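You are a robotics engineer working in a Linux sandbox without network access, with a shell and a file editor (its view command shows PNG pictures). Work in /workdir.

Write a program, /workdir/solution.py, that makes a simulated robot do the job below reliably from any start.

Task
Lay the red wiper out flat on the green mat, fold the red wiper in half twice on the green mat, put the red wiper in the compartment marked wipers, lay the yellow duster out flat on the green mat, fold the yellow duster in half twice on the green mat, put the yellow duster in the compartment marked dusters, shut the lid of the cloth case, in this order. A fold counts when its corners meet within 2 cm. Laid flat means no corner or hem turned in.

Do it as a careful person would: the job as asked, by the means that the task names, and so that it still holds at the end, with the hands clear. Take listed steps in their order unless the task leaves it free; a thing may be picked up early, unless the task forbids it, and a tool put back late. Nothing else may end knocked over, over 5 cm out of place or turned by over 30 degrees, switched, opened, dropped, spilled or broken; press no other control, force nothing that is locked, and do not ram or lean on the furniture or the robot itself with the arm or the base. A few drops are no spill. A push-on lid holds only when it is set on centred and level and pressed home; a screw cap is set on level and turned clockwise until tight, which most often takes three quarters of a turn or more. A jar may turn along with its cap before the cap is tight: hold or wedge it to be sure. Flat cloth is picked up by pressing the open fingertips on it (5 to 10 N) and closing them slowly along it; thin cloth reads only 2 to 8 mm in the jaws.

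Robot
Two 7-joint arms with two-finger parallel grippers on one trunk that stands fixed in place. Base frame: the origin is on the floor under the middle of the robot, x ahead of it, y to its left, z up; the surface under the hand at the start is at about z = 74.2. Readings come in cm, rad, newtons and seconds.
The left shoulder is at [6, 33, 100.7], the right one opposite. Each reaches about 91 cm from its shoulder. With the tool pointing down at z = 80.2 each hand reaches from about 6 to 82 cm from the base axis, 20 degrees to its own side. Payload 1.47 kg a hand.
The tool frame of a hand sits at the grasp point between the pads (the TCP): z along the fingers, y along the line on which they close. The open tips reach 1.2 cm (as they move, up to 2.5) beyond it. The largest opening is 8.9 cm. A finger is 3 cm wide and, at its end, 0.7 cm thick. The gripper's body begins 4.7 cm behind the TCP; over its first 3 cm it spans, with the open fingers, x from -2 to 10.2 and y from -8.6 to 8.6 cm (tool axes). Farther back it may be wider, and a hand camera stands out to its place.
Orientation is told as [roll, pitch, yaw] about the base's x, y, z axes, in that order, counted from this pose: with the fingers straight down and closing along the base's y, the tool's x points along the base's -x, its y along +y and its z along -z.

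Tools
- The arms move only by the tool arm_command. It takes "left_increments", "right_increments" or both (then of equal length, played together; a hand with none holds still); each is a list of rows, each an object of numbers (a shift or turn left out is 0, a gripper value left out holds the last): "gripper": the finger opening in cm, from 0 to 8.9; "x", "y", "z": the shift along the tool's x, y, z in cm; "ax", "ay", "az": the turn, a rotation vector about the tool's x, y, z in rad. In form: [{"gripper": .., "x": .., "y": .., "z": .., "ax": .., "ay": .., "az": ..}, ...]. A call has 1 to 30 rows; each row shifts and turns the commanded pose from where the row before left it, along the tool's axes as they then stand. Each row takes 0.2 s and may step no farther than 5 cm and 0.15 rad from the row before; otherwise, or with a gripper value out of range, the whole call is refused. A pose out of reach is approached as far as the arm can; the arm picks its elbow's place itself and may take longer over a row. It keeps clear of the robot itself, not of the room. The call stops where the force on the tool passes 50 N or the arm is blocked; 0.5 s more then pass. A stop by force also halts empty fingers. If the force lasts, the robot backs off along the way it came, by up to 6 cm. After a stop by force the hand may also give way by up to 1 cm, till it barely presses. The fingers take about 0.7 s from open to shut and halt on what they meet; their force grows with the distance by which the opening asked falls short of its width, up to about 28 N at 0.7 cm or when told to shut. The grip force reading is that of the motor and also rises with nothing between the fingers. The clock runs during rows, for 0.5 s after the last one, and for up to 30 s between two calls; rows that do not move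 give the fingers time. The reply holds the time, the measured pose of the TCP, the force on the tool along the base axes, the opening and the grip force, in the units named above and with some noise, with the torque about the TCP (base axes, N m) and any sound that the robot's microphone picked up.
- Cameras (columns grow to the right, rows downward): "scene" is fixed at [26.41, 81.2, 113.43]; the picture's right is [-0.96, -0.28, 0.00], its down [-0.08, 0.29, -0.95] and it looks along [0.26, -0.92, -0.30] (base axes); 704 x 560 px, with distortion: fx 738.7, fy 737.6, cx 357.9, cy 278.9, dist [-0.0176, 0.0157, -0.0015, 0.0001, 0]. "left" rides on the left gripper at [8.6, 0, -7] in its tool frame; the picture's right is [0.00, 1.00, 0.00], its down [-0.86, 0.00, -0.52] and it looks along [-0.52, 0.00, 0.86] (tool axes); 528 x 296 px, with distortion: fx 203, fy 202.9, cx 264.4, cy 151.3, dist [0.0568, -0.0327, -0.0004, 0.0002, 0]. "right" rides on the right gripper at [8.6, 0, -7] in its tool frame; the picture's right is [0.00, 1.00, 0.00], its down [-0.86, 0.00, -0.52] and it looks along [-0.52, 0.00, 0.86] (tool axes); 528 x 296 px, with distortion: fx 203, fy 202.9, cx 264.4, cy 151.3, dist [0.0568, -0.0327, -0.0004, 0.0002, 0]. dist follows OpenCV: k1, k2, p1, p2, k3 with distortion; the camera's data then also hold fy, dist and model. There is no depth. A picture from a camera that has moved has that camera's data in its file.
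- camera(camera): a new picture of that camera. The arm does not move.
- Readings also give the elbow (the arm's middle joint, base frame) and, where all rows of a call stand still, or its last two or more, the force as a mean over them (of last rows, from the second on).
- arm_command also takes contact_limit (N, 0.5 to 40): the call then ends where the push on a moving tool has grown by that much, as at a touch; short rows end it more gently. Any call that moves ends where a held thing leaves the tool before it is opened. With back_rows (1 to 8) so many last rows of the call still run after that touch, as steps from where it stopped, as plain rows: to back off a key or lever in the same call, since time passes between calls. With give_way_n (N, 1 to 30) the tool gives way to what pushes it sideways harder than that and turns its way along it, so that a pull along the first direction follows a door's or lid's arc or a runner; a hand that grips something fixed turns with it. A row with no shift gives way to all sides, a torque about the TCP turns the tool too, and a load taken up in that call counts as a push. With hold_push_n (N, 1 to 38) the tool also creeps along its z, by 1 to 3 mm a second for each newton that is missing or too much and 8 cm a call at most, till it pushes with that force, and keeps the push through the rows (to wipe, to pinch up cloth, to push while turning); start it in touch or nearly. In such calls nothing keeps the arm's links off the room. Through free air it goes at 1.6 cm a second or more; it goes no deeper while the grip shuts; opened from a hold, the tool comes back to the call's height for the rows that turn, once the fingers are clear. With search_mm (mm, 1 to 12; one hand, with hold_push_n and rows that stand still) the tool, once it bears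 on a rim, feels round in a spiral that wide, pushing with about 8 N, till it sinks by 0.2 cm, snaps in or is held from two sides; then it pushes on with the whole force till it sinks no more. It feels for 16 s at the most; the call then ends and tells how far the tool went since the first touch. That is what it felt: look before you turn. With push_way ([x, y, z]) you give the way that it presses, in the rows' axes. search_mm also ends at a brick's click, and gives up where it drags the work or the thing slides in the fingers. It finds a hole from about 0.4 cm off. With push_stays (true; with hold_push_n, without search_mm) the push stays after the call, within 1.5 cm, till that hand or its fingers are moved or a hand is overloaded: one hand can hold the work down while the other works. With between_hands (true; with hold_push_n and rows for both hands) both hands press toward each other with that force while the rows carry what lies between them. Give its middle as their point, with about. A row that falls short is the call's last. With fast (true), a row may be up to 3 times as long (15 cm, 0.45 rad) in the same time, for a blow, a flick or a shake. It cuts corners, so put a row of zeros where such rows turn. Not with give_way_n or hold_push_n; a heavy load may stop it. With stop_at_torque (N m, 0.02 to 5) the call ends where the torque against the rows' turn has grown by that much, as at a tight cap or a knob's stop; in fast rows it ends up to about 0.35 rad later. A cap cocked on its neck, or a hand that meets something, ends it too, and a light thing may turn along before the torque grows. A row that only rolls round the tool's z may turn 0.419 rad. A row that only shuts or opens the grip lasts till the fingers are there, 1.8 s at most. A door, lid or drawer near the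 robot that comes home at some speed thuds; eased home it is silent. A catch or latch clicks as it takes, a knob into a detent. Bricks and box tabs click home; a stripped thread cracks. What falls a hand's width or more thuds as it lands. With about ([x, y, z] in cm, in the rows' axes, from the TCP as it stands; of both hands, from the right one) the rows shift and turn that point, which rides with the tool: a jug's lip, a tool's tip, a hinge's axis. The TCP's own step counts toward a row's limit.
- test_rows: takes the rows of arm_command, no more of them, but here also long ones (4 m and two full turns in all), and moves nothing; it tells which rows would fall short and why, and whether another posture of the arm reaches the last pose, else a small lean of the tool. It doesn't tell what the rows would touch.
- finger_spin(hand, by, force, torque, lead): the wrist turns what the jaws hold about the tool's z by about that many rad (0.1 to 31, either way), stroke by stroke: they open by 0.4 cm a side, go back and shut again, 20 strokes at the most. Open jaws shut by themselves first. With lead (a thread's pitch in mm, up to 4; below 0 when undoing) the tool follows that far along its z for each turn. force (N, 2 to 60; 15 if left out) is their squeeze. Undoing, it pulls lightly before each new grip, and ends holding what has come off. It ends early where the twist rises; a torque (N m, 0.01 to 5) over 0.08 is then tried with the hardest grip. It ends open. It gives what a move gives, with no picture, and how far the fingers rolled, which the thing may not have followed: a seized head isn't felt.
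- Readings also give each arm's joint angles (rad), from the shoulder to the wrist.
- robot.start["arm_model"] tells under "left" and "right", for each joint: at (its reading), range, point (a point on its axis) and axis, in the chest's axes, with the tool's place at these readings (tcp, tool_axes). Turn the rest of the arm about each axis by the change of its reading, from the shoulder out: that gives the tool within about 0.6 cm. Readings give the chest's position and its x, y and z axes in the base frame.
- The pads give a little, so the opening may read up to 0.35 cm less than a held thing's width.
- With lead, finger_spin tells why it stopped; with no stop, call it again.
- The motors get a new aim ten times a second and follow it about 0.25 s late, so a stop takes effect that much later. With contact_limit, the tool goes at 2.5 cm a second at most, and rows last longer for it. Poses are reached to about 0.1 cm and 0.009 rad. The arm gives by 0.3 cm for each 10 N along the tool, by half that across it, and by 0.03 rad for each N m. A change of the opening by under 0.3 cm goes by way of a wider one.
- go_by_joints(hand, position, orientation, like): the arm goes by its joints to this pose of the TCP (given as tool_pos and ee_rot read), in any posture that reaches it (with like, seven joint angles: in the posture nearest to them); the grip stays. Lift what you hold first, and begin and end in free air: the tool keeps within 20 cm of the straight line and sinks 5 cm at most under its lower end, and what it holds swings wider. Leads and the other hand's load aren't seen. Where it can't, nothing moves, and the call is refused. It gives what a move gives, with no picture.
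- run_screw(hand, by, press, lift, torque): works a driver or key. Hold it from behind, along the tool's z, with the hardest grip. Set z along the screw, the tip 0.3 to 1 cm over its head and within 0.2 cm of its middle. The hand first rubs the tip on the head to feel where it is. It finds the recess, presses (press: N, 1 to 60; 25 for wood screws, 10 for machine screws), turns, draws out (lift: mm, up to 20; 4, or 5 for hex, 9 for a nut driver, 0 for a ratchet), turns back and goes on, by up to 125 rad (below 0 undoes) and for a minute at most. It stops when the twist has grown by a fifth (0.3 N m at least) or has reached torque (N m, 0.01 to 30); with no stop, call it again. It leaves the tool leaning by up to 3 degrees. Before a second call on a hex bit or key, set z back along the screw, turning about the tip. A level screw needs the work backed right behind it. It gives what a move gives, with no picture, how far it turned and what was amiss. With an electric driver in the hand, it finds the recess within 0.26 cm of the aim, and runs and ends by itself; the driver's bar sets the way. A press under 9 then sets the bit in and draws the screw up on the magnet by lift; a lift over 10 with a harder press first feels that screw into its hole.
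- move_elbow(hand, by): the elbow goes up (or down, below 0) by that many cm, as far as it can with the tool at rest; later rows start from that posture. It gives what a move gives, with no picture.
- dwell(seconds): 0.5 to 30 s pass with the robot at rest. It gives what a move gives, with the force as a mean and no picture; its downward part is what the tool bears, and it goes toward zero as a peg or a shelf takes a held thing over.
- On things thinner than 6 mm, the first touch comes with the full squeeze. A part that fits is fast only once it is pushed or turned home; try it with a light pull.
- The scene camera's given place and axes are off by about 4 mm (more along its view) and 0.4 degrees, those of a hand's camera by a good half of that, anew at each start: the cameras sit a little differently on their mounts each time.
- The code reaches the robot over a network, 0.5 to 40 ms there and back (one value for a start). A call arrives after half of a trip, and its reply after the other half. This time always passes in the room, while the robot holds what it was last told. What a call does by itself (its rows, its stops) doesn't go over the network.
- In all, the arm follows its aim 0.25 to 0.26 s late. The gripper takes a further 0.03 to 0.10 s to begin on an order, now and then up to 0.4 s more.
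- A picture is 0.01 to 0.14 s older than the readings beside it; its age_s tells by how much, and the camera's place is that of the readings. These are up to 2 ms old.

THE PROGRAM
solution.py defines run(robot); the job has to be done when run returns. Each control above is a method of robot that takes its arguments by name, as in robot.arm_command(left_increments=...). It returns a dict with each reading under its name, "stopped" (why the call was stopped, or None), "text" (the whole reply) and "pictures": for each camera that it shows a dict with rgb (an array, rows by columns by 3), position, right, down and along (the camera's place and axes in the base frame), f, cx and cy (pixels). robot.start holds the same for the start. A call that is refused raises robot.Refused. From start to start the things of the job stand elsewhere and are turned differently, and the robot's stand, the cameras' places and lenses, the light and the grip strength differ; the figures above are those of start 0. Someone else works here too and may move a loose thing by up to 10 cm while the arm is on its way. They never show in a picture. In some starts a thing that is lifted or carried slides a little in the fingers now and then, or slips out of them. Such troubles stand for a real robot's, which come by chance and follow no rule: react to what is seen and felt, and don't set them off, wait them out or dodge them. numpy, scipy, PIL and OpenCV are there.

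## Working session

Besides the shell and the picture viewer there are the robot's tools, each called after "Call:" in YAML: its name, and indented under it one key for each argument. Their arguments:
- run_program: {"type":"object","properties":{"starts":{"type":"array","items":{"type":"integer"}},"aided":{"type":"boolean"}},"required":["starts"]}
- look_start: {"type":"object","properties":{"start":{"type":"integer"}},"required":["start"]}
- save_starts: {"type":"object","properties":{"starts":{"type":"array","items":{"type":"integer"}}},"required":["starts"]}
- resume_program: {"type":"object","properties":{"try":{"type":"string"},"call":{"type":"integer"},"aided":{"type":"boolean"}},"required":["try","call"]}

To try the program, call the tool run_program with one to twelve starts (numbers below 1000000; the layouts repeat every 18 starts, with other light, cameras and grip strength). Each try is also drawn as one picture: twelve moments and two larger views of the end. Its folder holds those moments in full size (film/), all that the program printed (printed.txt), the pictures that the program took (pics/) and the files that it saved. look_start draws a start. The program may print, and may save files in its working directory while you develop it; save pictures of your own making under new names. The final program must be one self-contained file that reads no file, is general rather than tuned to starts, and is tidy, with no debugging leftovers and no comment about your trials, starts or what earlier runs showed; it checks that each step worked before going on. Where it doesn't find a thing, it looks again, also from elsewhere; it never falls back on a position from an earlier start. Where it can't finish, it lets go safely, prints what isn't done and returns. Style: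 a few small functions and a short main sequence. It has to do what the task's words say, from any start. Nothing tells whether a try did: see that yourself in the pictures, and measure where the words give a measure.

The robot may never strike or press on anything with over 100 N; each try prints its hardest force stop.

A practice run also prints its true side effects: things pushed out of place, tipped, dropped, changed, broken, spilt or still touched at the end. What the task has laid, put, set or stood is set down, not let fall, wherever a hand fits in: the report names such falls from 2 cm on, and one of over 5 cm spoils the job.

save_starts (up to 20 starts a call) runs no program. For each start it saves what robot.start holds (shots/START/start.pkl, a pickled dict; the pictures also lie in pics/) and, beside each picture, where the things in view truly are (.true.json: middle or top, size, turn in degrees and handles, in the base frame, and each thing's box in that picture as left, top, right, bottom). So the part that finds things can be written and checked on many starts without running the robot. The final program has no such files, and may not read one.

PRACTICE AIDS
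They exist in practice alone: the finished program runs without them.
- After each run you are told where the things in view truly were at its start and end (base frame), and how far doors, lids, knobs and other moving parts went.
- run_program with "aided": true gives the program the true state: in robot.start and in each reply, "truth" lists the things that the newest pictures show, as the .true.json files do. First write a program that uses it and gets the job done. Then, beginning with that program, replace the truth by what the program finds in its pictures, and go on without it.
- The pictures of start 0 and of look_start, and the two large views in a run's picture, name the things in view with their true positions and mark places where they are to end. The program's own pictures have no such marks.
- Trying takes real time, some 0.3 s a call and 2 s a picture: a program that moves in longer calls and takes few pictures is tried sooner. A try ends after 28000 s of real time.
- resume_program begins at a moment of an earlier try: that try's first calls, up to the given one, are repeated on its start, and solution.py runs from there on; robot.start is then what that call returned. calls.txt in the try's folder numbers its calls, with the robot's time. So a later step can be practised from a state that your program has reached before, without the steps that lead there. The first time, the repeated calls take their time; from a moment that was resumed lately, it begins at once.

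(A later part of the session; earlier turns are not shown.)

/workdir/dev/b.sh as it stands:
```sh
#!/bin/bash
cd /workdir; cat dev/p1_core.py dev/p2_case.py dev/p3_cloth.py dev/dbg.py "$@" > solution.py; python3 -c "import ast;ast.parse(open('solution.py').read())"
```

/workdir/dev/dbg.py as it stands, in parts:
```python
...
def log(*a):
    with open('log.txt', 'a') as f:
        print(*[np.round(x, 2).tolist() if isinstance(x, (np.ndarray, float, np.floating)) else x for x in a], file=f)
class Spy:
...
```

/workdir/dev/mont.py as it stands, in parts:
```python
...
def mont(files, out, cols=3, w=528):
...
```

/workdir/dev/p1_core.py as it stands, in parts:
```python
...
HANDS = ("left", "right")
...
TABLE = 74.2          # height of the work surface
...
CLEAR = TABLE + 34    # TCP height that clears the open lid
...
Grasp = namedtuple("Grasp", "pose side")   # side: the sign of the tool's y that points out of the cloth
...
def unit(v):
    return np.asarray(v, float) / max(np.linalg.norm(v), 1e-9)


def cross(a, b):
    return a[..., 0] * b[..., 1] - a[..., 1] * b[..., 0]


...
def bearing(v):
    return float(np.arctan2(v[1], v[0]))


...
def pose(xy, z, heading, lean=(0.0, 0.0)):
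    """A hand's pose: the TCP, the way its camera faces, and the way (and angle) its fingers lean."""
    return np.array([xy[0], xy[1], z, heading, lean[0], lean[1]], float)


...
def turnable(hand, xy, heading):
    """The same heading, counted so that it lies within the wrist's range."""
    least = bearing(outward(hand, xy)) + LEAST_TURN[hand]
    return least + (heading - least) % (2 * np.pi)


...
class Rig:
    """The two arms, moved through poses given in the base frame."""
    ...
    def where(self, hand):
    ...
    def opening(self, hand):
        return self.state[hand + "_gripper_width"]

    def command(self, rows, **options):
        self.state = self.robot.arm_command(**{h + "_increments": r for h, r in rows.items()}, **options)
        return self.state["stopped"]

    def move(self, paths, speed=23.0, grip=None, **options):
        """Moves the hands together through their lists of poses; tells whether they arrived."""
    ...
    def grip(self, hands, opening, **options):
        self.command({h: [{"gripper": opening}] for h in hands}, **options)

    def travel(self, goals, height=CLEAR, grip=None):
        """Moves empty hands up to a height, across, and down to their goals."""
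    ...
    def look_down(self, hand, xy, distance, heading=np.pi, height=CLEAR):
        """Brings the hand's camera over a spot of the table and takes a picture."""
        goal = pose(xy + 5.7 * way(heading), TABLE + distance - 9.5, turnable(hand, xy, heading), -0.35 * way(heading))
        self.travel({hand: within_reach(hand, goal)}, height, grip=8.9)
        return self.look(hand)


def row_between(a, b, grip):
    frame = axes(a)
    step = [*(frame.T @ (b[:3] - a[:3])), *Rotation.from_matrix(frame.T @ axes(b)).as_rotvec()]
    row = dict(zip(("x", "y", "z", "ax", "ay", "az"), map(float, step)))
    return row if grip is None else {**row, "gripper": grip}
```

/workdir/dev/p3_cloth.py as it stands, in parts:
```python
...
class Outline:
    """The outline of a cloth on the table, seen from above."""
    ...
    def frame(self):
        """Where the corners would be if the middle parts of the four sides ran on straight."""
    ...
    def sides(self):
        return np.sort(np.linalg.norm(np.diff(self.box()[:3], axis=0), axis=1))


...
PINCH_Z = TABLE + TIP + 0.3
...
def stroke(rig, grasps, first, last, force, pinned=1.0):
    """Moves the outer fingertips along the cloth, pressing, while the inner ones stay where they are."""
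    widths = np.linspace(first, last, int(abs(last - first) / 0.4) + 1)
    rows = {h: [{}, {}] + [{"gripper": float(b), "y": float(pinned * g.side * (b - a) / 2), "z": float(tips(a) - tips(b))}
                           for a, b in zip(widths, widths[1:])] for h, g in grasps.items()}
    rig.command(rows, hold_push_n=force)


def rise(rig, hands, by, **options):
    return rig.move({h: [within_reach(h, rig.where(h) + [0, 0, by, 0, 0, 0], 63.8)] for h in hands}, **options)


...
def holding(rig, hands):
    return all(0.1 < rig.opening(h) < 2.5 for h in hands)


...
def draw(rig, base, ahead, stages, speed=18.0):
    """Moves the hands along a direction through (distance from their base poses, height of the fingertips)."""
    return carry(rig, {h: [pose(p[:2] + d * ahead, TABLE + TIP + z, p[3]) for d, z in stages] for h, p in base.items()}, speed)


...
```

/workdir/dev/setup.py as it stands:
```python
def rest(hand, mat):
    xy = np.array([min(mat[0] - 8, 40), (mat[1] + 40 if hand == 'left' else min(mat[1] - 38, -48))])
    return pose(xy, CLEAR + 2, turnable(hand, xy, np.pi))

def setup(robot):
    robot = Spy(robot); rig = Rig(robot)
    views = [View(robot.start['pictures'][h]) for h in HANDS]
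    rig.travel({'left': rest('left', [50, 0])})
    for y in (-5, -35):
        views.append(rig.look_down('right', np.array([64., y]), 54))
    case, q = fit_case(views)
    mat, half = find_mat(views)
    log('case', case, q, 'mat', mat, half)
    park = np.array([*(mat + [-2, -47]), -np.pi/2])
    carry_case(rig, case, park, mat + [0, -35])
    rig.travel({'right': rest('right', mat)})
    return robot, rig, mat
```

```bash
cd /workdir && cat dev/e9.py; cat dev/mont.py dev/tops.py dev/zoom.py dev/last.py; nproc; free -g
```

```text
STYLE = 'UD'[START // 2 % 2]
BACK = [0.0, 0.8, 1.6][START // 4 % 3]
def across(o, t, q):
    u = unit(q - t); n = np.array([-u[1], u[0]]); return n if n @ (o.middle - t) > 0 else -n

def pair_for(o, t, q):
    n = across(o, t, q); spots = [(o.seat(a, n, PINCH), n) for a in (t, q)]
    return min((best_pair(grasps('left', *a), grasps('right', *b)) for a, b in (spots, spots[::-1])), key=lambda x: x[0])

def choose_side(o, drawn, held):
    corners = o.corners(); last = min(c.point @ drawn for c in corners); options = []
    for t in corners:
        for q in corners:
            d = np.linalg.norm(t.point - q.point)
            if not 18 < d < 1.2*SIDE or t.point @ drawn > min(q.point @ drawn, last + 6): continue
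            out, short = o.straying(t.point, q.point)
            cost = abs(d - SIDE)/4 + out/2 + short/2 + abs(t.angle - np.pi/2)*1.5 + abs(q.angle - np.pi/2) + (t.point @ drawn - last)/4
            cost += 1.0 * any(np.linalg.norm(q.point - p) < 8 for p in held)
            more, goals = pair_for(o, t.point, q.point)
            if goals: options.append((cost + more, goals, d))
    return min(options, key=lambda x: x[0], default=(None, None, None))

def fold(rig, goals, colour, side, other, layers):
    """side: the held side's two corners (left first looking outward); other: the opposite ones."""
    out = unit(side.mean(0) - other.mean(0))
    if not pinch(rig, goals): log('fold pinch failed'); return False
    base = {h: rig.where(h) for h in goals}
    def moved(a, b, flip=False):
        res = {}
        for h, p in base.items():
            u, v = unit(a[1]-a[0]), unit(b[1]-b[0]); turn = wrapped(bearing(v) - bearing(u))
            d = p[:2] - a.mean(0); t, s = d @ u, cross(u, d)
            res[h] = pose(b.mean(0) + t*v + (-s if flip else s)*np.array([-v[1], v[0]]), p[2], p[3] + turn)
        return res
    if STYLE == 'U':
        shift = {h: p - [*(7.4*out), 0, 0, 0, 0] for h, p in base.items()}
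        if not draw(rig, shift, out, [(7, 8), (8, 18), (8, 28), (6.5, 24.5), (-6, 14), (-17.6, 5.5), (-12, 7.5), (-6, 7)]): log('fold lost'); return False
        hand = np.mean([rig.where(h)[:2] for h in goals], 0)
        seen = corners_ahead([rig.look(h) for h in goals], colour, hand + 4*out, out, 0.15 + layers)
        log('ahead', seen, 'expected', side - 7.4*out)
        if seen is None: return False
        return set_down(rig, goals, moved(side, seen), out, layers + 0.2)
    last = moved(side, other, True)
    stages = [(0.2, 7.5), (0.5, 9.3), (0.8, 7), (1, 2.5), (1, 0.5 + layers)]
    if not carry(rig, {h: [pose(p[:2] + s*(last[h] - p)[:2], TABLE + TIP + z, p[3] + s*(last[h] - p)[3]) for s, z in stages] for h, p in base.items()}, 12): log('fold lost'); return False
    rig.grip(goals, 2.5); rise(rig, goals, 4)
    [rig.look(h) for h in goals]
    rig.move({h: [pose(p[:2] + 3.5*out, TABLE + TIP + z, p[3]) for z in (4, 0.5 + layers)] for h, p in last.items()}, 10, grip=0.2)
    smooth_off(rig, {h: Grasp(g.pose, -g.side) for h, g in goals.items()}, 8.8, 3.0)
    return True

def run(robot):
    robot, rig, mat = setup(robot)
    colour = ['red', 'yellow'][START % 2]
    def see(hand, xy, d=50):
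        v = rig.look_down(hand, np.array(xy), d, height=TABLE+14); o = Outline(v, colour, mat[1]-33); log('outline', o.area, o.whole, o.middle, o.sides()); return o
    def away(hand):
        if np.linalg.norm(rig.where(hand)[:3] - rest(hand, mat)[:3]) > 3: rig.travel({hand: rest(hand, mat)}, CLEAR)
    def sense_of(o):
        l, r = rig.where('left')[:2], rig.where('right')[:2]
        return -1 if cross(l - r, o.middle - r) < 0 else 1
    c = np.array([np.clip(52, mat[0]-4, mat[0]+3), np.clip(0, mat[1]-3, mat[1]+2)])
    end = np.array([min(mat[0] + 17, 65), min(mat[1] + 15, 14)]); direction = way(0.7)
    eye, other = HANDS if c[1] > 0 else HANDS[::-1]
    def open_up(o, origin):
        for attempt in range(4):
            tips_ = sorted(o.corners(), key=lambda k: -np.linalg.norm(k.point - origin) + 6*abs(k.angle - np.pi/2))
            first = next(min(g, key=lambda g: ease('left', g.pose)) for g in (grasps('left', o.seat(t.point, t.inward, 4.8), t.inward) for t in tips_) if g)
            if not (pinch(rig, {'left': first}, 4.8) and drag_out(rig, 'left', end, direction, bearing(direction) + np.pi/2)):
                log('drag failed'); let_go(rig, ['left']); o = see('left', (o.middle + c)/2, 54); origin = o.middle; continue
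            o = see('right', end - 20*direction + [4, -4], 46); origin = end
            length = np.linalg.norm(o.edge - end, axis=1).max(); log('kite', length)
            options = []
            for q in o.corners(widest=2.8):
                d = np.linalg.norm(q.point - end)
                if d > 19:
                    n = across(o, q.point, end)
                    more, goals = best_pair([Grasp(rig.where('left'), first.side)], grasps('right', o.seat(q.point, n, PINCH), n))
                    if goals: options.append((more - abs(cross(direction, q.point - end))/3 + abs(d - 25)/4 + 2*abs(q.angle - np.pi/2), goals, q))
            if options:
                _, goals, q = min(options, key=lambda x: x[0]); log('kink', q.point, q.angle)
                if pinch(rig, {'right': goals['right']}): return goals
                let_go(rig, ['right'])
            let_go(rig, ['left']); away('right'); o = see('left', c)
    def flaws(o):
        f = o.frame(); return np.array([np.linalg.norm(o.edge - p, axis=1).min() for p in f]).round(1), np.linalg.norm(f - np.roll(f, 1, 0), axis=1).round(1)
    o = see('left', mat + [0 if colour == 'red' else 8, 38])
    goals = open_up(o, o.middle); sense = 1; flats = 0
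    for k in range(7):
        if not goals: return
        ok = lay_out(rig, goals, c, sense, SIDE + 3); log('laid', ok)
        held = [rig.where(h)[:2] for h in HANDS]
        if not ok: let_go(rig, HANDS)
        for retry in range(3):
            away(other); o = see(eye, c + [1, 0], 42)
            if o.area > 740:
                f = o.frame(); f = f[np.argsort(f[:, 0] * sense)]; flats += 1
                log('frame', *flaws(o))
                if flats >= 3 or (flaws(o)[0].max() < 0.9 and flaws(o)[1].min() > 28.8): flats = 9; break
                cost, goals = pair_for(o, f[0], f[1])
            else:
                if k == 6: return
                cost, goals, d = choose_side(o, np.array([sense, 0.]), held); log('side', cost, d)
            if not goals: 
                away('right'); goals = open_up(o, o.middle); sense = 1; break
            if pinch(rig, goals): sense = sense_of(o); break
            log('pinch failed'); smooth_off(rig, goals); goals = None
        if flats == 9: break
    else: return
    def sides_of(o, out):
        f = o.frame(); f = f[np.argsort(-(f @ out))]
        return [p[np.argsort(-cross(out, p))] for p in (f[:2], f[2:])]
    log('FOLD1', STYLE)
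    side, far = sides_of(o, np.array([-1., 0]))
    if not fold(rig, pair_for(o, *side)[1], colour, side, far, 0): return
    away(other); o = see(eye, c + [1, 0], 30); log('frame', *flaws(o))
    log('FOLD2')
    side, far = sides_of(o, np.array([0, 1. if STYLE == 'U' else -1.])); n = across(o, *side)
    g = min(grasps(eye, side.mean(0) + (PINCH/2 + 1.3)*n, n), key=lambda g: ease(eye, g.pose))
    if not fold(rig, {eye: g}, colour, side, far, 0.3): return
    o = see(eye, o.middle + [0, 0 if STYLE == 'U' else 7], 26); log('frame', *flaws(o)); away('left')
    log('STOW')
    side, far = sides_of(o, np.array([0, 1.])); n = across(o, *side)
    g = min(grasps('right', side.mean(0) + (5/2 + 1.3)*n, n), key=lambda g: ease('right', g.pose))
    if not pinch(rig, {'right': g}, 5.0): log('stow pinch failed'); return
    spot = mat + [-2, -47] + [-9.5 if colour == 'red' else 9.5, 0]; here = rig.where('right'); hd = here[3] + wrapped(-np.pi/2 - bearing(n))
    carry(rig, {'right': [here + [0, 0, 16, 0, 0, 0]]}); robot.camera(camera='scene')
    carry(rig, {'right': [pose(spot + [0, -3], TABLE + TIP + 18, hd)]})
    base = {'right': pose(spot + [0, 0.5], 0, hd)}
    draw(rig, base, np.array([0, 1.]), [(-6.5, 15), (-6.5, 9.5), (0.5, 2.6), (0, 1.4)], 8)
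    smooth_off(rig, {'right': g}, 5.0, 3.0)
    rig.look_down('right', spot + [0, 4], 30, height=TABLE+14)
import sys, glob
from PIL import Image, ImageDraw
def mont(files, out, cols=3, w=528):
    ims=[Image.open(f).convert('RGB') for f in files]
    ims=[i.resize((w,int(i.height*w/i.width)),Image.LANCZOS) for i in ims]
    rows=[ims[i:i+cols] for i in range(0,len(ims),cols)]
    H=[max(i.height for i in r) for r in rows]
    W=Image.new('RGB',(cols*w,sum(H))); k=0
    for j,r in enumerate(rows):
        for i,im in enumerate(r):
            W.paste(im,(i*w,sum(H[:j]))); ImageDraw.Draw(W).text((i*w+3,sum(H[:j])+3),files[k].replace('runs/','').replace('pics/',''),fill='cyan'); k+=1
    W.save(out)
if __name__=='__main__':
    cols=int(sys.argv[1]); w=int(sys.argv[2])
    mont(sys.argv[3:],'dev/m.png',cols,w)
# top views of the pictures taken before each 'outline' log line
import sys,re
exec(open('dev/load.py').read());exec(open('dev/p1_core.py').read())
def top(f,c,half=32,sc=1):
    v=View(load(f)); im=np.dstack([v.from_above(v.camera['rgb'][...,i],TABLE+.3) for i in range(3)])
    i,j=np.int32(to_cells(c)); n=int(half/CELL); im=np.pad(im,((n,n),(n,n),(0,0)))[i:i+2*n,j:j+2*n][::-1,::-1]
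    return np.ascontiguousarray(cv2.resize(np.uint8(im),None,fx=sc,fy=sc,interpolation=cv2.INTER_AREA))
if __name__=='__main__':
    tiles=[];cols=int(sys.argv[1])
    for d in sys.argv[2:]:
        L=open(d+'/log.txt').read().split('\n'); row=[]
        for k,l in enumerate(L):
            if l.startswith('outline'):
                f=re.search(r"pics/\w+.png",[x for x in L[:k] if 'pics/' in x][-1]).group(0)
                c=eval(re.search(r'\[.*?\]',l).group(0)); t=top(d+'/'+f,c,25,.8)
                cv2.putText(t,d[9:]+' '+f[5:8]+' '+l.split()[1][:3],(2,12),0,.4,(0,0,255)); row.append(t)
        row=row[:cols]; tiles+=row+[np.zeros_like(row[0])]*(cols-len(row))
    grid(tiles,cols)
# zoom.py COLS files... : crops round the cloth (colour by start parity unless COL env), upscaled
import sys,os,re
exec(open('dev/load.py').read());exec(open('dev/p1_core.py').read())
def crop(f,colour,size=390):
    v=View(load(f)); m=largest_patch(v.colour[colour]); ys,xs=np.nonzero(m)
    cy,cx=(ys.min()+ys.max())/2,(xs.min()+xs.max())/2; h=max(np.ptp(ys),np.ptp(xs))/2+8; s=size/2/h
    t=cv2.warpAffine(v.camera['rgb'],np.array([[s,0,size/2-s*cx],[0,s,size/2-s*cy]]),(size,size),flags=cv2.INTER_CUBIC)
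    t=np.uint8(np.clip(t*(200/np.percentile(t[...,0],95)),0,255))
    cv2.putText(t,re.sub(r'runs/\d+_|pics/|.png','',f),(2,12),0,.4,(0,0,255)); return t
if __name__=='__main__':
    grid([crop(f,os.environ.get('COL') or ['red','yellow'][int(re.search(r'start(\d+)',f).group(1))%2]) for f in sys.argv[2:]],int(sys.argv[1]))
# last.py N runs... : zoomed crops of the last N 'outline' pictures (+ the final picture) of each run
import sys,re,glob
exec(open('dev/zoom.py').read().split("if __name__")[0])
n=int(sys.argv[1]); T=[]; size=int(os.environ.get('SZ',260))
for d in sys.argv[2:]:
    L=open(d+'/log.txt').read().split('\n'); fs=[]
    for k,l in enumerate(L):
        if l.startswith('outline'): fs.append(re.search(r"pics/\w+.png",[x for x in L[:k] if 'pics/' in x][-1]).group(0))
    z=re.search(r"pics/\w+.png",[x for x in L if 'pics/' in x][-1]).group(0)
    if z not in fs: fs.append(z)
    col=['red','yellow'][int(re.search(r'start(\d+)',d).group(1))%2]
    row=[crop(d+'/'+f,col,size) for f in fs[-n:]]; T+=row+[np.zeros_like(row[0])]*(n-len(row))
grid(T,n)
2
               total        used        free      shared  buff/cache   available
Mem:               3           0           3           0           0           3
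Swap:              0           0           0
```

View /workdir/start0/pics/000_scene.png

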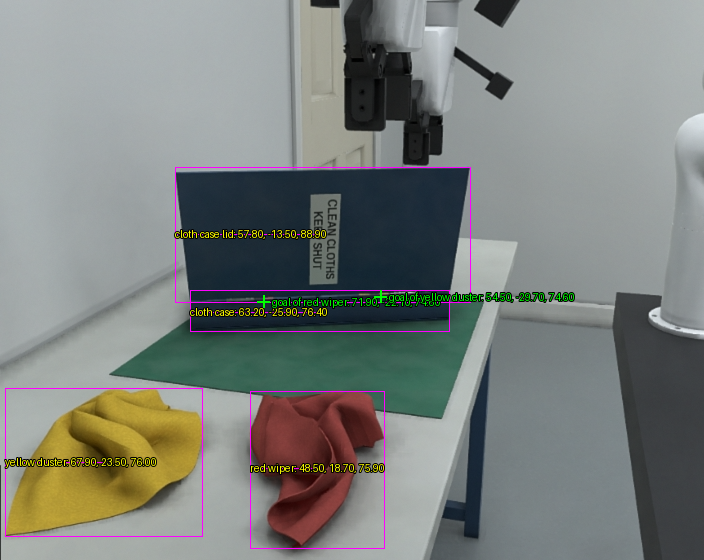

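```bash
cd /workdir && ls runs && ls runs/009_start9 runs/009_start9/pics && tail -60 runs/009_start9/log.txt | cut -c1-220; cat dev/load.py
```

```text
002_start2
003_start11
003_start13
003_start14
003_start2
004_start0
004_start10
004_start15
004_start3
004_start4
004_start5
004_start6
004_start9
005_start0
005_start1
005_start16
005_start2
005_start3
005_start4
005_start5
005_start7
006_start1
006_start109
006_start127
006_start145
006_start163
006_start19
006_start37
006_start55
006_start73
006_start91
007_start0
007_start1
007_start2
007_start3
007_start4
007_start5
007_start6
007_start7
008_start0
008_start1
008_start10
008_start11
008_start2
008_start3
008_start4
008_start5
008_start6
008_start7
008_start8
008_start9
009_start0
009_start1
009_start10
009_start11
009_start2
009_start3
009_start4
009_start5
009_start6
009_start7
009_start8
009_start9
010_start0
010_start1
010_start10
010_start11
010_start2
010_start3
010_start4
010_start5
010_start6
010_start7
010_start8
010_start9
runs/009_start9:
calls.txt
film
film.png
log.txt
pics
printed.txt
solution.py

runs/009_start9/pics:
000_left.json
000_left.png
000_right.json
000_right.png
000_scene.json
000_scene.png
005_right.json
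005_right.png
007_right.json
007_right.png
020_left.json
020_left.png
032_right.json
032_right.png
048_right.json
048_right.png
065_right.json
065_right.png
080_right.json
080_right.png
095_right.json
095_right.png
110_right.json
110_right.png
#42 t=105.3 real=324 l:[42.33, 0.43, 77.88] f=[-0.1, -1.3, 6.6] w=0.29 j7=2.466 r:[42.32, -25.08, 77.54] f=[0.4, 1.4, 2.6] w=0.25 j7=1.763 
laid True
#43 t=109.0 real=337 l:[39.5, 0.38, 76.42] f=[0.8, 1.5, 5.4] w=6.08 j7=2.527 r:[39.67, -25.23, 76.5] f=[0.4, -0.2, 4.7] w=6.03 j7=1.775 
#44 t=109.9 real=341 l:[39.26, 0.49, 84.01] f=[-0.3, -0.9, -0.2] w=6.03 j7=2.443 r:[39.39, -25.25, 84.15] f=[-0.5, 0.7, -0.3] w=5.99 j7=1.785 
#45 t=114.2 real=346 l:[40.07, 25.64, 110.15] f=[-0.3, -0.1, -0.5] w=6.03 j7=0.271 
#46 t=118.0 real=349 r:[49.89, -12.28, 106.72] f=[-0.3, 0.1, -0.1] w=8.88 j7=0.602 
#47 pic ['pics/065_right.png']
outline 769.72 True [54.28, -12.5] [27.03, 29.39]
frame b 6.0 trail/held [1.7, 0.4, 0.0, 0.2]
#48 t=122.5 real=355 l:[64.29, -0.68, 82.92] f=[-0.5, -0.3, -0.3] w=4.07 j7=-1.031 r:[64.57, -25.43, 82.9] f=[-0.8, -0.5, 0.8] w=4.06 j7=1.595 
#49 t=124.2 real=359 l:[64.34, -0.66, 76.99] f=[0.3, -0.4, 0.2] w=4.07 j7=-1.045 r:[64.64, -25.64, 77.01] f=[0.0, -0.3, -0.4] w=4.06 j7=1.573 
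#50 t=127.1 real=374 l:[62.79, -0.67, 76.86] f=[4.3, 0.4, 6.1] w=0.26 j7=-1.028 r:[63.14, -25.52, 76.85] f=[4.3, -0.7, 5.7] w=0.33 j7=1.58 
#51 t=128.2 real=381 l:[62.3, -0.63, 78.57] f=[-0.1, -0.8, -0.1] w=0.26 j7=-1.028 r:[62.66, -25.61, 78.79] f=[0.7, 0.1, 0.1] w=0.27 j7=1.587 
  grip [(0.26, 3.9), (0.27, 3.9)]
#52 t=131.7 real=400 l:[35.61, 0.21, 110.63] f=[-0.3, -0.2, 0.4] w=0.26 j7=-0.761 r:[35.67, -24.92, 110.74] f=[0.4, 0.5, 0.5] w=0.27 j7=1.927 
#53 t=132.8 real=405 l:[35.51, 0.56, 110.61] f=[0.0, -0.9, 0.4] w=0.26 j7=-0.773 r:[35.55, -25.33, 110.71] f=[0.0, 0.0, -0.4] w=0.27 j7=1.918 stopped in row 3 (left hand): the force on the tool changed by as much as was 
  span 24.98 -> 25.89
#54 t=136.1 real=421 l:[66.51, 0.56, 77.54] f=[0.3, 0.6, 3.4] w=0.36 j7=-1.07 r:[66.76, -25.03, 77.62] f=[0.6, -1.1, 4.5] w=0.27 j7=1.6 
laid True
#55 t=139.8 real=436 l:[69.22, 0.48, 76.38] f=[-3.4, 1.3, 6.6] w=6.14 j7=-1.093 r:[69.44, -24.89, 76.49] f=[-3.9, -0.7, 6.6] w=6.09 j7=1.599 
#56 t=140.9 real=439 l:[69.26, 0.37, 84.05] f=[0.5, 0.2, 0.2] w=5.99 j7=-1.087 r:[69.42, -25.02, 84.04] f=[-0.2, 0.3, 0.0] w=5.98 j7=1.613 
#57 t=145.6 real=443 l:[40.19, 25.85, 110.15] f=[0.7, -0.6, 0.3] w=5.99 j7=0.23 
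#58 t=149.3 real=447 r:[49.89, -12.29, 106.81] f=[0.9, 0.2, -0.6] w=8.85 j7=0.602 
#59 pic ['pics/080_right.png']
outline 773.52 True [55.16, -11.38] [26.76, 29.39]
frame b 6.0 trail/held [0.5, 0.6, 0.1, 0.6]
#60 t=153.7 real=452 l:[44.68, 1.39, 83.13] f=[-0.4, 1.0, 0.7] w=4.02 j7=-0.833 r:[45.3, -24.58, 82.94] f=[0.1, 0.1, 0.0] w=3.97 j7=1.749 
#61 t=154.8 real=455 l:[44.69, 1.39, 76.97] f=[1.0, -0.6, -0.1] w=4.02 j7=-0.801 r:[45.4, -24.4, 77.09] f=[0.0, 0.7, 0.6] w=3.97 j7=1.749 
#62 t=157.8 real=467 l:[46.47, 1.25, 76.83] f=[-5.4, -1.2, 7.3] w=0.26 j7=-0.831 r:[47.31, -24.32, 76.82] f=[-5.1, 1.4, 10.1] w=0.3 j7=1.742 
#63 t=158.9 real=472 l:[46.65, 1.46, 79.06] f=[0.3, 0.6, 0.7] w=0.26 j7=-0.833 r:[47.38, -24.38, 79.11] f=[-0.4, 0.5, -0.1] w=0.3 j7=1.745 
  grip [(0.26, 8.5), (0.3, 6.5)]
#64 t=162.2 real=488 l:[73.47, 0.69, 110.64] f=[-0.4, 0.3, 0.2] w=0.26 j7=-1.1 r:[73.49, -25.25, 110.68] f=[-0.3, -0.1, -0.6] w=0.3 j7=1.663 
#65 t=163.4 real=494 l:[73.42, 1.15, 110.65] f=[-0.1, -2.5, 0.0] w=0.26 j7=-1.103 r:[73.43, -25.7, 110.7] f=[-0.5, 1.9, -0.5] w=0.3 j7=1.649 stopped in row 3 (left hand): the force on the tool changed by as much as was a
  span 25.85 -> 26.85
#66 t=166.7 real=510 l:[42.42, 0.68, 77.78] f=[-0.7, -1.8, 5.1] w=0.34 j7=-0.77 r:[42.24, -25.51, 77.86] f=[-1.4, 0.3, 5.4] w=0.3 j7=1.796 
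laid True
#67 t=170.4 real=523 l:[39.81, 0.84, 76.47] f=[2.3, 0.3, 4.0] w=6.12 j7=-0.7 r:[39.66, -25.46, 76.48] f=[1.6, 0.0, 4.3] w=6.02 j7=1.824 
#68 t=171.5 real=526 l:[39.62, 0.89, 84.15] f=[-0.5, 0.0, 0.2] w=6.04 j7=-0.764 r:[39.5, -25.48, 84.18] f=[-0.2, 0.8, 0.2] w=5.95 j7=1.829 
#69 t=175.6 real=531 l:[40.07, 25.67, 110.28] f=[-0.6, 1.3, -0.5] w=6.04 j7=0.188 
#70 t=179.3 real=533 r:[49.53, -12.21, 106.79] f=[-0.5, 0.3, 0.1] w=8.84 j7=0.609 
#71 pic ['pics/095_right.png']
outline 782.68 True [54.15, -12.56] [26.6, 29.8]
frame b 6.0 trail/held [0.5, 0.5, 0.1, 0.0]
#72 t=184.1 real=538 l:[64.49, 0.69, 82.77] f=[0.3, -0.5, 0.5] w=4.02 j7=-0.965 r:[64.28, -25.7, 82.88] f=[0.1, 0.6, -0.1] w=3.95 j7=1.58 
#73 t=185.0 real=540 l:[64.44, 0.4, 77.04] f=[0.0, -0.3, 0.0] w=4.02 j7=-0.962 r:[64.4, -25.78, 77.16] f=[1.1, -0.3, 0.7] w=3.95 j7=1.571 
#74 t=187.9 real=550 l:[62.84, 0.36, 76.84] f=[3.4, -0.3, 5.2] w=0.3 j7=-0.942 r:[62.74, -25.79, 76.83] f=[2.8, -0.1, 5.0] w=0.29 j7=1.574 
#75 t=189.0 real=555 l:[62.48, 0.33, 78.66] f=[0.9, 0.0, -0.9] w=0.3 j7=-0.946 r:[62.42, -25.74, 78.81] f=[0.1, 0.5, 0.2] w=0.23 j7=1.583 
  grip [(0.3, 8.4), (0.23, 10.2)]
#76 t=192.5 real=570 l:[35.44, 0.77, 110.79] f=[-1.2, -0.5, -0.2] w=0.3 j7=-0.789 r:[35.53, -25.51, 110.68] f=[-1.0, 0.7, -0.3] w=0.23 j7=1.908 
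#77 t=193.5 real=574 l:[35.4, 0.99, 110.78] f=[0.4, -0.9, 0.0] w=0.3 j7=-0.794 r:[35.57, -25.71, 110.67] f=[-0.7, 1.3, -0.1] w=0.23 j7=1.901 stopped in row 3 (left hand): the force on the tool changed by as much as was a
  span 26.07 -> 26.7
#78 t=196.8 real=589 l:[66.67, 0.97, 77.58] f=[0.6, -0.2, 2.7] w=0.33 j7=-0.993 r:[66.77, -25.38, 77.85] f=[0.1, 0.8, 3.4] w=0.23 j7=1.578 
laid True
#79 t=200.5 real=603 l:[69.33, 0.89, 76.5] f=[-2.1, -0.6, 5.4] w=6.1 j7=-1.033 r:[69.49, -25.49, 76.46] f=[-2.6, -0.6, 6.1] w=6.07 j7=1.569 
#80 t=201.6 real=605 l:[69.29, 0.89, 84.06] f=[-0.2, 0.1, 0.6] w=5.99 j7=-1.03 r:[69.45, -25.4, 84.01] f=[0.7, -0.5, 1.0] w=5.95 j7=1.587 
#81 t=206.3 real=609 l:[39.94, 25.62, 110.18] f=[0.0, -0.3, -0.7] w=5.99 j7=0.171 
#82 t=210.1 real=612 r:[50.04, -12.27, 106.84] f=[0.4, 0.1, -0.2] w=8.85 j7=0.602 
#83 pic ['pics/110_right.png']
outline 781.08 True [55.04, -12.18] [26.73, 29.46]
frame b 6.0 trail/held [0.2, 0.5, 0.3, 0.3]
import json, glob, numpy as np
from PIL import Image
def load(png):
    d=json.load(open(png[:-4]+'.json')); d={k:(np.array(v) if isinstance(v,list) else v) for k,v in d.items()}
    d['rgb']=np.array(Image.open(png).convert('RGB')); return d
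def grid(tiles,cols,out='dev/m.png'):
    import cv2
    h=max(t.shape[0] for t in tiles); w=max(t.shape[1] for t in tiles)
    T=[np.pad(t,((0,h-t.shape[0]),(0,w-t.shape[1]),(0,0))) for t in tiles]
    while len(T)%cols: T.append(np.zeros_like(T[0]))
    cv2.imwrite(out,np.vstack([np.hstack(T[i:i+cols]) for i in range(0,len(T),cols)])[...,::-1])
```

```bash
cd /workdir
cat > dev/lab.py <<'E'
def slide(rig, starts, shifts, force=4.0):
    rig.travel({h: p + [0, 0, 5, 0, 0, 0] for h, p in starts.items()}, TABLE + 12, grip=0.3)
    rig.move({h: [p] for h, p in starts.items()}, speed=10)
    n = int(max(np.linalg.norm(s) for s in shifts.values()) / 0.6) + 1
    rows = {h: [{}] * 3 + [row_between(p, p + [*(shifts[h] / n), 0, 0, 0, 0], None)] * n + [{}] for h, p in starts.items()}
    rig.command(rows, hold_push_n=force)
    rise(rig, starts, 6, speed=10)

class Lab:
    def __init__(self, robot, colour, mat):
        self.robot = Spy(robot); self.rig = Rig(self.robot); self.rig.state = self.robot.dwell(seconds=0.5); self.colour = colour; self.mat = np.array(mat, float)
    def away(self, hand):
        if np.linalg.norm(self.rig.where(hand)[:3] - rest(hand, self.mat)[:3]) > 3: self.rig.travel({hand: rest(hand, self.mat)}, CLEAR)
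    def see(self, hand, xy, d=42):
        self.away(HANDS[hand == 'left'])
        v = self.rig.look_down(hand, np.array(xy, float), d, height=TABLE+14); o = Outline(v, self.colour, self.mat[1]-33)
        f = o.frame(); log('outline', o.area, o.whole, o.middle, o.sides(), 'frame', f, 'deficit', np.array([np.linalg.norm(o.edge - p, axis=1).min() for p in f])); return o
    def snap(self, cam='scene'):
        self.robot.camera(camera=cam)

def ordered(o, out):
    """frame corners: [[out-side left, out-side right], [other left, other right]] (left = +y or as seen looking along out)"""
    f = o.frame(); f = f[np.argsort(-(f @ out))]
    return np.array([p[np.argsort(-cross(out, p))] for p in (f[:2], f[2:])])

def pinch_mid(rig, poses, opening=4.0, force=7.0):
    rig.travel({h: p + [0, 0, 6, 0, 0, 0] for h, p in poses.items()}, TABLE + 14, grip=opening)
    rig.move({h: [p] for h, p in poses.items()}, speed=15)
    stroke(rig, {h: Grasp(p, 0) for h, p in poses.items()}, opening, 0, force)
    rise(rig, poses, 2.5, speed=5, grip=0)
    log('  grip', [(rig.opening(h), rig.state[h + '_grip_force']) for h in poses])
    return holding(rig, poses)
E
cat > dev/e10.py <<'E'
def run(robot):
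    L = Lab(robot, 'yellow', [58.8, -14]); rig = L.rig; X = np.array([1., 0])
    hd = {'left': -np.pi/2, 'right': np.pi/2}
    def P(h, xy, z=PINCH_Z): return pose(xy, z, turnable(h, xy, hd[h]))
    o = L.see('right', [55, -12])
    far, near = ordered(o, X)
    slide(rig, {h: P(h, p + [2.0, -s*2.5]) for h, p, s in zip(HANDS, near, (1, -1))}, {h: np.array([-6.5, 0]) for h in HANDS})
    o = L.see('right', [52, -12]); L.snap()
    far, near = ordered(o, X)
    slide(rig, {h: P(h, p + [-2.0, -s*2.5]) for h, p, s in zip(HANDS, far, (1, -1))}, {h: np.array([5., 0]) for h in HANDS}, 2.5)
    o = L.see('right', [54, -12]); L.snap()
    far, near = ordered(o, X); mid = (far + near)/2
    base = {h: P(h, p + [0, -s*2.0]) for h, p, s in zip(HANDS, mid, (1, -1))}
    if not pinch_mid(rig, base): return
    draw(rig, base, X, [(0, 8), (0, 16)], 10); L.snap()
    draw(rig, base, X, [(-9, 16), (-7, 12), (-1, 7), (5, 2), (7, 0.6)], 10); L.snap()
    rig.grip(HANDS, 1.5)
    rig.move({h: [p + [10, 0, 1.0, 0, 0, 0], p + [11, 0, 8, 0, 0, 0]] for h, p in base.items()}, 6)
    o = L.see('right', [54, -12], 32); L.snap()
E
dev/b.sh dev/setup.py dev/lab.py dev/e10.py; head -5 runs/009_start9/calls.txt; tail -3 runs/009_start9/calls.txt | cut -c1-200; grep case runs/009_start9/log.txt
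```

```text
1 5.4 s arm_command
2 11.5 s arm_command
3 11.5 s camera
4 13.8 s arm_command
5 13.8 s camera
81 206.3 s arm_command
82 210.1 s arm_command
83 210.1 s camera
case [74.18, -22.63, 3.38] 0.95 mat [58.5, -14.3] [21.1, 20.9]
```

Call:
resume_program:
  try: "009_start9"
  call: 83
  aided: true

```text
start 9: the program ran to its end; ended at 283 s after 33 calls; force stops 0; side effects: none; picture: runs/011_start9/film.png
truly, at the start (base frame, cm): red wiper middle [45.4, 18.0, 75.9]; green mat top [58.8, -14.0, 74.2], turned -90.0 degrees; compartment marked wipers top [72.1, -13.6, 74.6], turned -167.0 degrees; yellow duster middle [67.2, 21.4, 75.8]; compartment marked dusters top [76.5, -32.0, 74.6], turned -167.0 degrees; cloth case lid middle [61.1, -25.9, 88.9], turned to 110.0 degrees (shut 0.0, open 110.0); cloth case middle [74.3, -22.8, 76.4], turned -167.0 degrees
truly, at the end (base frame, cm): red wiper middle [45.4, 18.0, 75.9]; green mat top [58.8, -14.0, 74.2], turned -90.0 degrees; compartment marked wipers top [47.1, -61.4, 74.4], turned -90.0 degrees; yellow duster middle [53.0, -11.6, 74.4]; compartment marked dusters top [66.1, -61.3, 74.4], turned -90.0 degrees
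truly, parts that move: cloth case lid turns from 0 (shut) to 110 (open) degrees: 110 at the start, 110 to 110 on the way, 110 at the end
```

```bash
cd /workdir; cut -c1-200 runs/011_start9/log.txt; ls runs/011_start9/pics | grep png | tr '\n' ' '; python3 dev/mont.py 3 528 $(grep -o "pics/[0-9a-z_]*.png" runs/011_start9/log.txt | sed 's#^#runs/011_start9/#')
```

```text
#1 t=210.8 real=1 l:[39.95, 25.59, 110.1] f=[0.5, -0.4, 0.3] w=6.06 j7=0.173 r:[50.01, -12.27, 106.82] f=[-0.2, -0.5, 0.0] w=8.86 j7=0.604 
#2 t=211.9 real=2 r:[49.28, -11.92, 106.7] f=[0.5, 0.1, -0.4] w=8.86 j7=0.609 
#3 pic ['pics/114_right.png']
outline 782.48 True [54.95, -12.1] [26.6, 29.6] frame [[41.39, 2.39], [41.98, -26.89], [68.2, -26.52], [68.2, 2.41]] deficit [0.49, 0.46, 0.31, 0.27]
#4 t=216.3 real=6 l:[43.34, -0.15, 82.0] f=[-0.1, -0.7, 0.2] w=0.27 j7=2.48 r:[44.05, -24.47, 82.01] f=[0.1, 0.2, 0.0] w=0.27 j7=1.803 
#5 t=217.4 real=7 l:[43.39, -0.07, 76.94] f=[0.0, 0.9, 0.3] w=0.27 j7=2.522 r:[44.1, -24.39, 76.89] f=[-0.8, 0.2, 0.3] w=0.27 j7=1.787 
#6 t=220.9 real=14 l:[37.15, -0.09, 76.82] f=[2.6, -0.4, 2.5] w=0.32 j7=2.602 r:[37.79, -24.36, 76.83] f=[1.8, -0.2, 6.1] w=0.27 j7=1.838 
#7 t=222.2 real=17 l:[36.96, -0.08, 82.56] f=[-0.3, 0.1, -0.4] w=0.25 j7=2.498 r:[37.62, -24.4, 82.59] f=[0.6, -0.8, 0.3] w=0.27 j7=1.836 
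#8 t=226.3 real=19 l:[40.08, 25.89, 110.28] f=[-0.2, -0.2, 0.3] w=0.25 j7=0.223 
#9 t=230.2 real=21 r:[46.23, -11.95, 106.7] f=[0.2, 0.4, -0.1] w=8.86 j7=0.658 
#10 pic ['pics/122_right.png']
outline 848.64 False [50.73, -12.27] [29.0, 29.57] frame [[36.3, 2.1], [36.45, -26.85], [65.2, -26.79], [65.2, 2.47]] deficit [0.35, 0.47, 0.52, 0.64]
#11 pic ['pics/123_scene.png']
#12 t=234.8 real=26 l:[62.95, 0.11, 81.95] f=[0.6, 0.4, 0.8] w=0.25 j7=2.121 r:[63.11, -24.24, 81.9] f=[0.8, -0.3, -0.8] w=0.4 j7=1.623 
#13 t=236.7 real=29 l:[63.33, -0.2, 77.09] f=[-0.4, 0.6, -0.6] w=0.25 j7=2.124 r:[63.25, -24.32, 77.08] f=[-0.3, 0.9, 0.3] w=0.4 j7=1.606 
#14 t=240.3 real=36 l:[68.39, -0.13, 76.84] f=[-1.1, -0.2, 2.3] w=0.25 j7=2.075 r:[68.32, -24.28, 76.66] f=[1.9, -0.6, 1.8] w=0.24 j7=1.599 
#15 t=241.4 real=38 l:[68.29, -0.15, 82.63] f=[0.7, -0.1, -0.1] w=0.25 j7=2.073 r:[68.27, -24.28, 82.54] f=[0.2, -0.6, -0.4] w=0.24 j7=1.611 
#16 t=246.1 real=41 l:[40.02, 26.03, 110.26] f=[0.4, 0.1, -0.4] w=0.25 j7=0.234 
#17 t=250.0 real=44 r:[48.16, -11.99, 106.68] f=[0.4, 0.1, 0.3] w=8.87 j7=0.637 
#18 pic ['pics/131_right.png']
outline 848.88 True [52.37, -11.73] [29.35, 29.67] frame [[37.48, -25.66], [65.67, -27.07], [67.79, 1.93], [38.47, 3.42]] deficit [0.48, 0.35, 0.31, 0.4]
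#19 pic ['pics/132_scene.png']
#20 t=254.6 real=50 l:[53.05, 0.75, 82.84] f=[-0.1, 0.0, -0.5] w=4.0 j7=2.241 r:[51.66, -24.29, 82.95] f=[-0.5, 0.1, -0.1] w=4.02 j7=1.735 
#21 t=255.7 real=51 l:[53.2, 0.61, 76.98] f=[-0.6, -0.6, -0.4] w=4.0 j7=2.251 r:[51.51, -24.46, 77.04] f=[0.5, -0.2, 0.6] w=4.02 j7=1.714 
#22 t=263.6 real=82 l:[53.22, 0.44, 76.82] f=[-3.5, 0.9, 9.1] w=0.3 j7=2.251 r:[51.75, -24.44, 76.81] f=[0.2, -0.6, 6.7] w=0.33 j7=1.721 
#23 t=265.4 real=90 l:[53.14, 0.69, 78.79] f=[-0.4, -0.3, -0.4] w=0.3 j7=2.244 r:[51.53, -24.52, 78.91] f=[-0.4, -0.4, 0.7] w=0.27 j7=1.728 
  grip [(0.3, 4.5), (0.27, 2.7)]
#24 t=267.5 real=99 l:[53.25, 0.62, 92.82] f=[-0.3, -0.2, 0.2] w=0.3 j7=2.213 r:[51.59, -24.38, 92.7] f=[0.0, 0.7, 0.0] w=0.27 j7=1.751 
#25 pic ['pics/139_scene.png']
#26 t=271.8 real=118 l:[59.99, 0.79, 77.15] f=[-1.6, 0.5, 0.9] w=0.3 j7=2.168 r:[58.46, -24.36, 77.29] f=[-0.2, 0.5, 0.3] w=0.27 j7=1.677 
#27 pic ['pics/141_scene.png']
#28 t=272.7 real=123 l:[60.02, 0.76, 77.17] f=[-0.1, 0.9, 0.1] w=1.47 j7=2.168 r:[58.46, -24.36, 77.3] f=[0.8, 0.5, 0.1] w=1.51 j7=1.677 
#29 t=275.0 real=128 l:[64.3, 0.71, 85.0] f=[0.9, -1.0, 0.0] w=1.47 j7=2.131 r:[62.62, -24.34, 85.01] f=[-0.7, -0.8, -0.1] w=1.51 j7=1.691 
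#30 t=279.7 real=132 l:[40.18, 26.13, 110.19] f=[-0.7, 0.5, 0.0] w=1.47 j7=0.202 
#31 t=283.4 real=135 r:[48.31, -11.93, 96.65] f=[0.0, 0.2, 0.6] w=8.86 j7=0.679 
#32 pic ['pics/146_right.png']
outline 438.32 True [53.43, -11.41] [14.93, 30.25] frame [[45.14, -26.02], [59.85, -26.4], [61.41, 2.74], [47.16, 4.13]] deficit [0.77, 0.1, 0.05, 0.58]
#33 pic ['pics/147_scene.png']
111_right.png 114_right.png 122_right.png 123_scene.png 131_right.png 132_scene.png 139_scene.png 141_scene.png 146_right.png 147_scene.png 
```

View /workdir/dev/m.png

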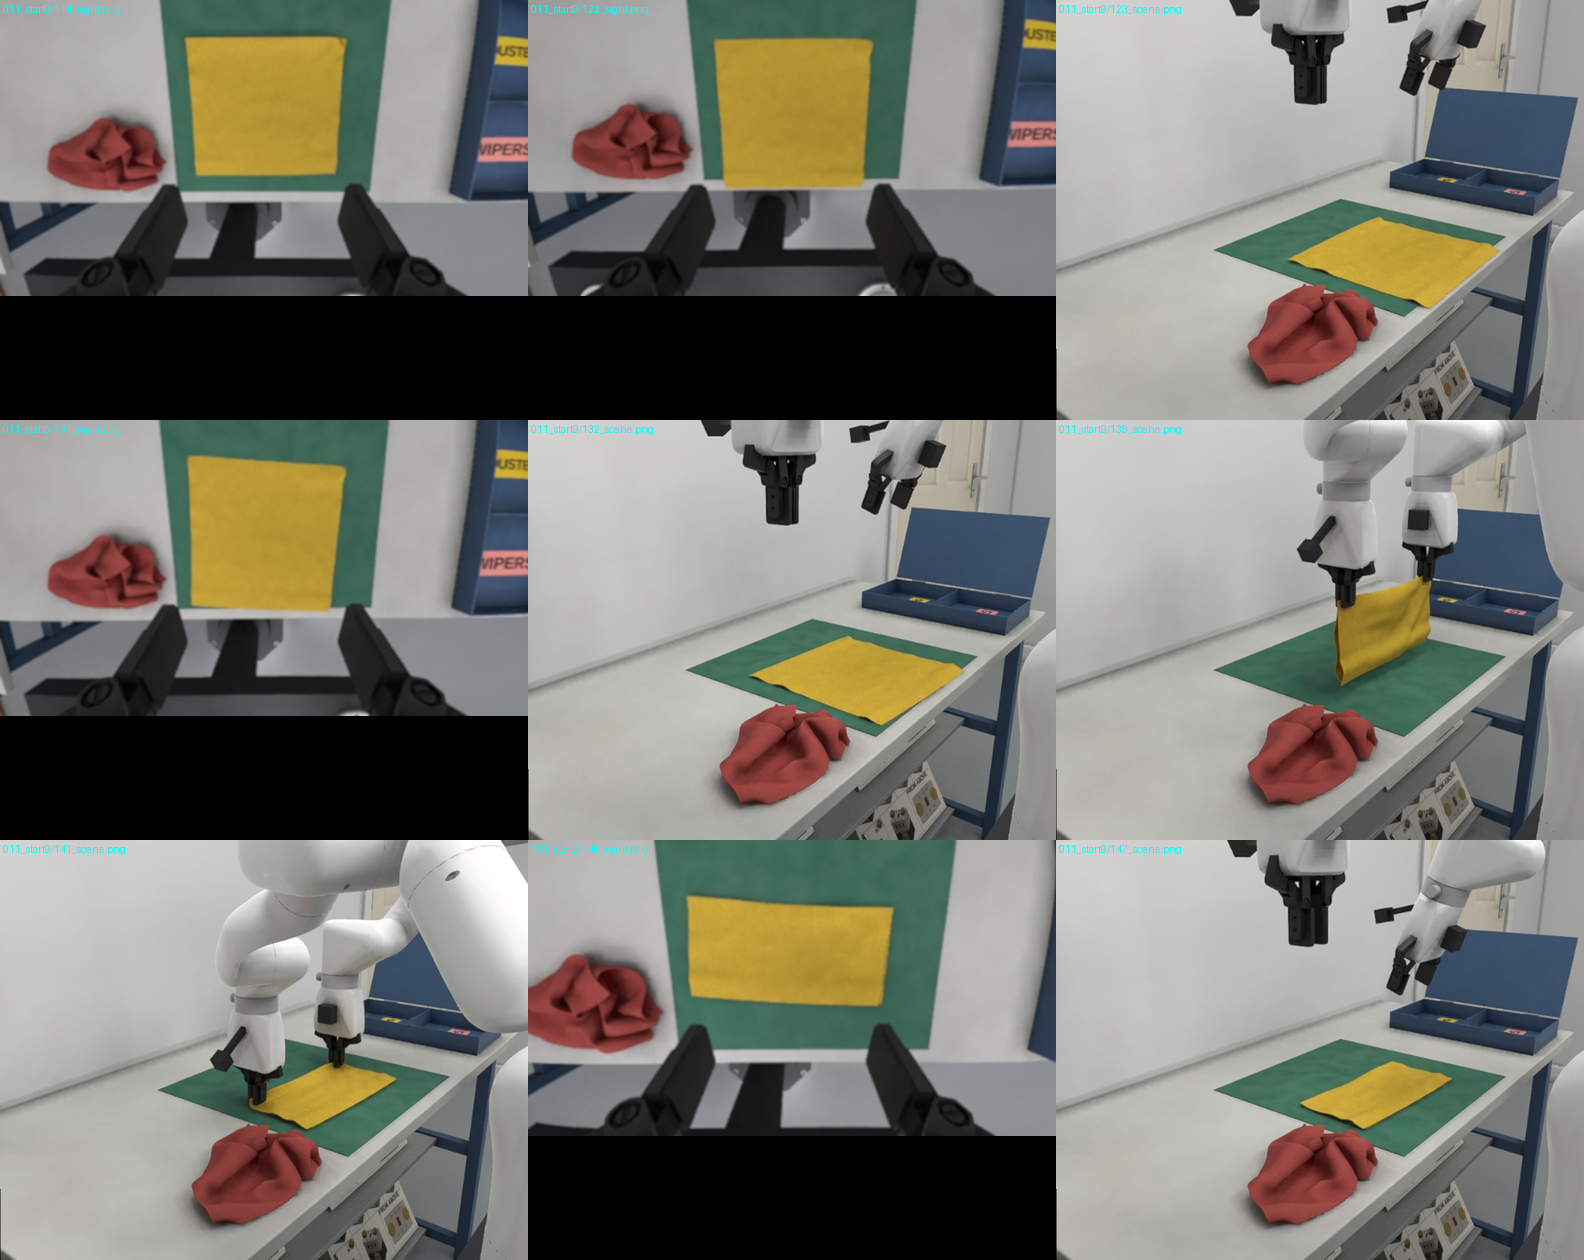

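```bash
cd /workdir
tail -2 runs/011_start9/calls.txt
cat > dev/e11.py <<'E'
def run(robot):
    L = Lab(robot, 'yellow', [58.8, -14]); rig = L.rig
    o = L.see('right', [54, -12], 32)
    f = ordered(o, np.array([0, 1.])); u = unit(f[0].mean(0) - f[1].mean(0)); c = f.mean((0, 1))
    base = {'right': pose(c, PINCH_Z + 0.2, turnable('right', c, bearing(u) + np.pi/2))}
    if not pinch_mid(rig, base, 5.0): return
    draw(rig, base, -u, [(0, 8), (0, 16)], 10); L.snap()
    draw(rig, base, -u, [(-9, 16), (-7, 12), (-1, 7), (5, 2), (7, 0.9)], 10); L.snap()
    rig.grip(['right'], 2.0)
    rig.move({h: [p + [*(-10*u), 1.0, 0, 0, 0], p + [*(-11*u), 8, 0, 0, 0]] for h, p in base.items()}, 6)
    o = L.see('right', c, 26); L.snap()
E
dev/b.sh dev/setup.py dev/lab.py dev/e11.py
cat > dev/show.sh <<'E'
#!/bin/bash
# show.sh RUNDIR [cols] [w] : montage of all pictures named in the log
cd /workdir; python3 dev/mont.py ${2:-3} ${3:-528} $(grep -o "pics/[0-9a-z_]*.png" runs/$1/log.txt | sed "s#^#runs/$1/#")
E
chmod +x dev/show.sh
```

```text
115 283.4 s camera
116 283.5 s camera
```

Call:
resume_program:
  try: "011_start9"
  call: 116
  aided: true

```text
start 9: the program ran to its end; ended at 313 s after 16 calls; force stops 0; side effects: none; picture: runs/012_start9/film.png
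truly, at the start (base frame, cm): red wiper middle [45.4, 18.0, 75.9]; green mat top [58.8, -14.0, 74.2], turned -90.0 degrees; compartment marked wipers top [72.1, -13.6, 74.6], turned -167.0 degrees; yellow duster middle [67.2, 21.4, 75.8]; compartment marked dusters top [76.5, -32.0, 74.6], turned -167.0 degrees; cloth case lid middle [61.1, -25.9, 88.9], turned to 110.0 degrees (shut 0.0, open 110.0); cloth case middle [74.3, -22.8, 76.4], turned -167.0 degrees
truly, at the end (base frame, cm): red wiper middle [45.4, 18.0, 75.9]; green mat top [58.8, -14.0, 74.2], turned -90.0 degrees; yellow duster middle [53.3, -10.9, 75.4]
truly, parts that move: cloth case lid turns from 0 (shut) to 110 (open) degrees: 110 at the start, 110 to 110 on the way, 110 at the end
```

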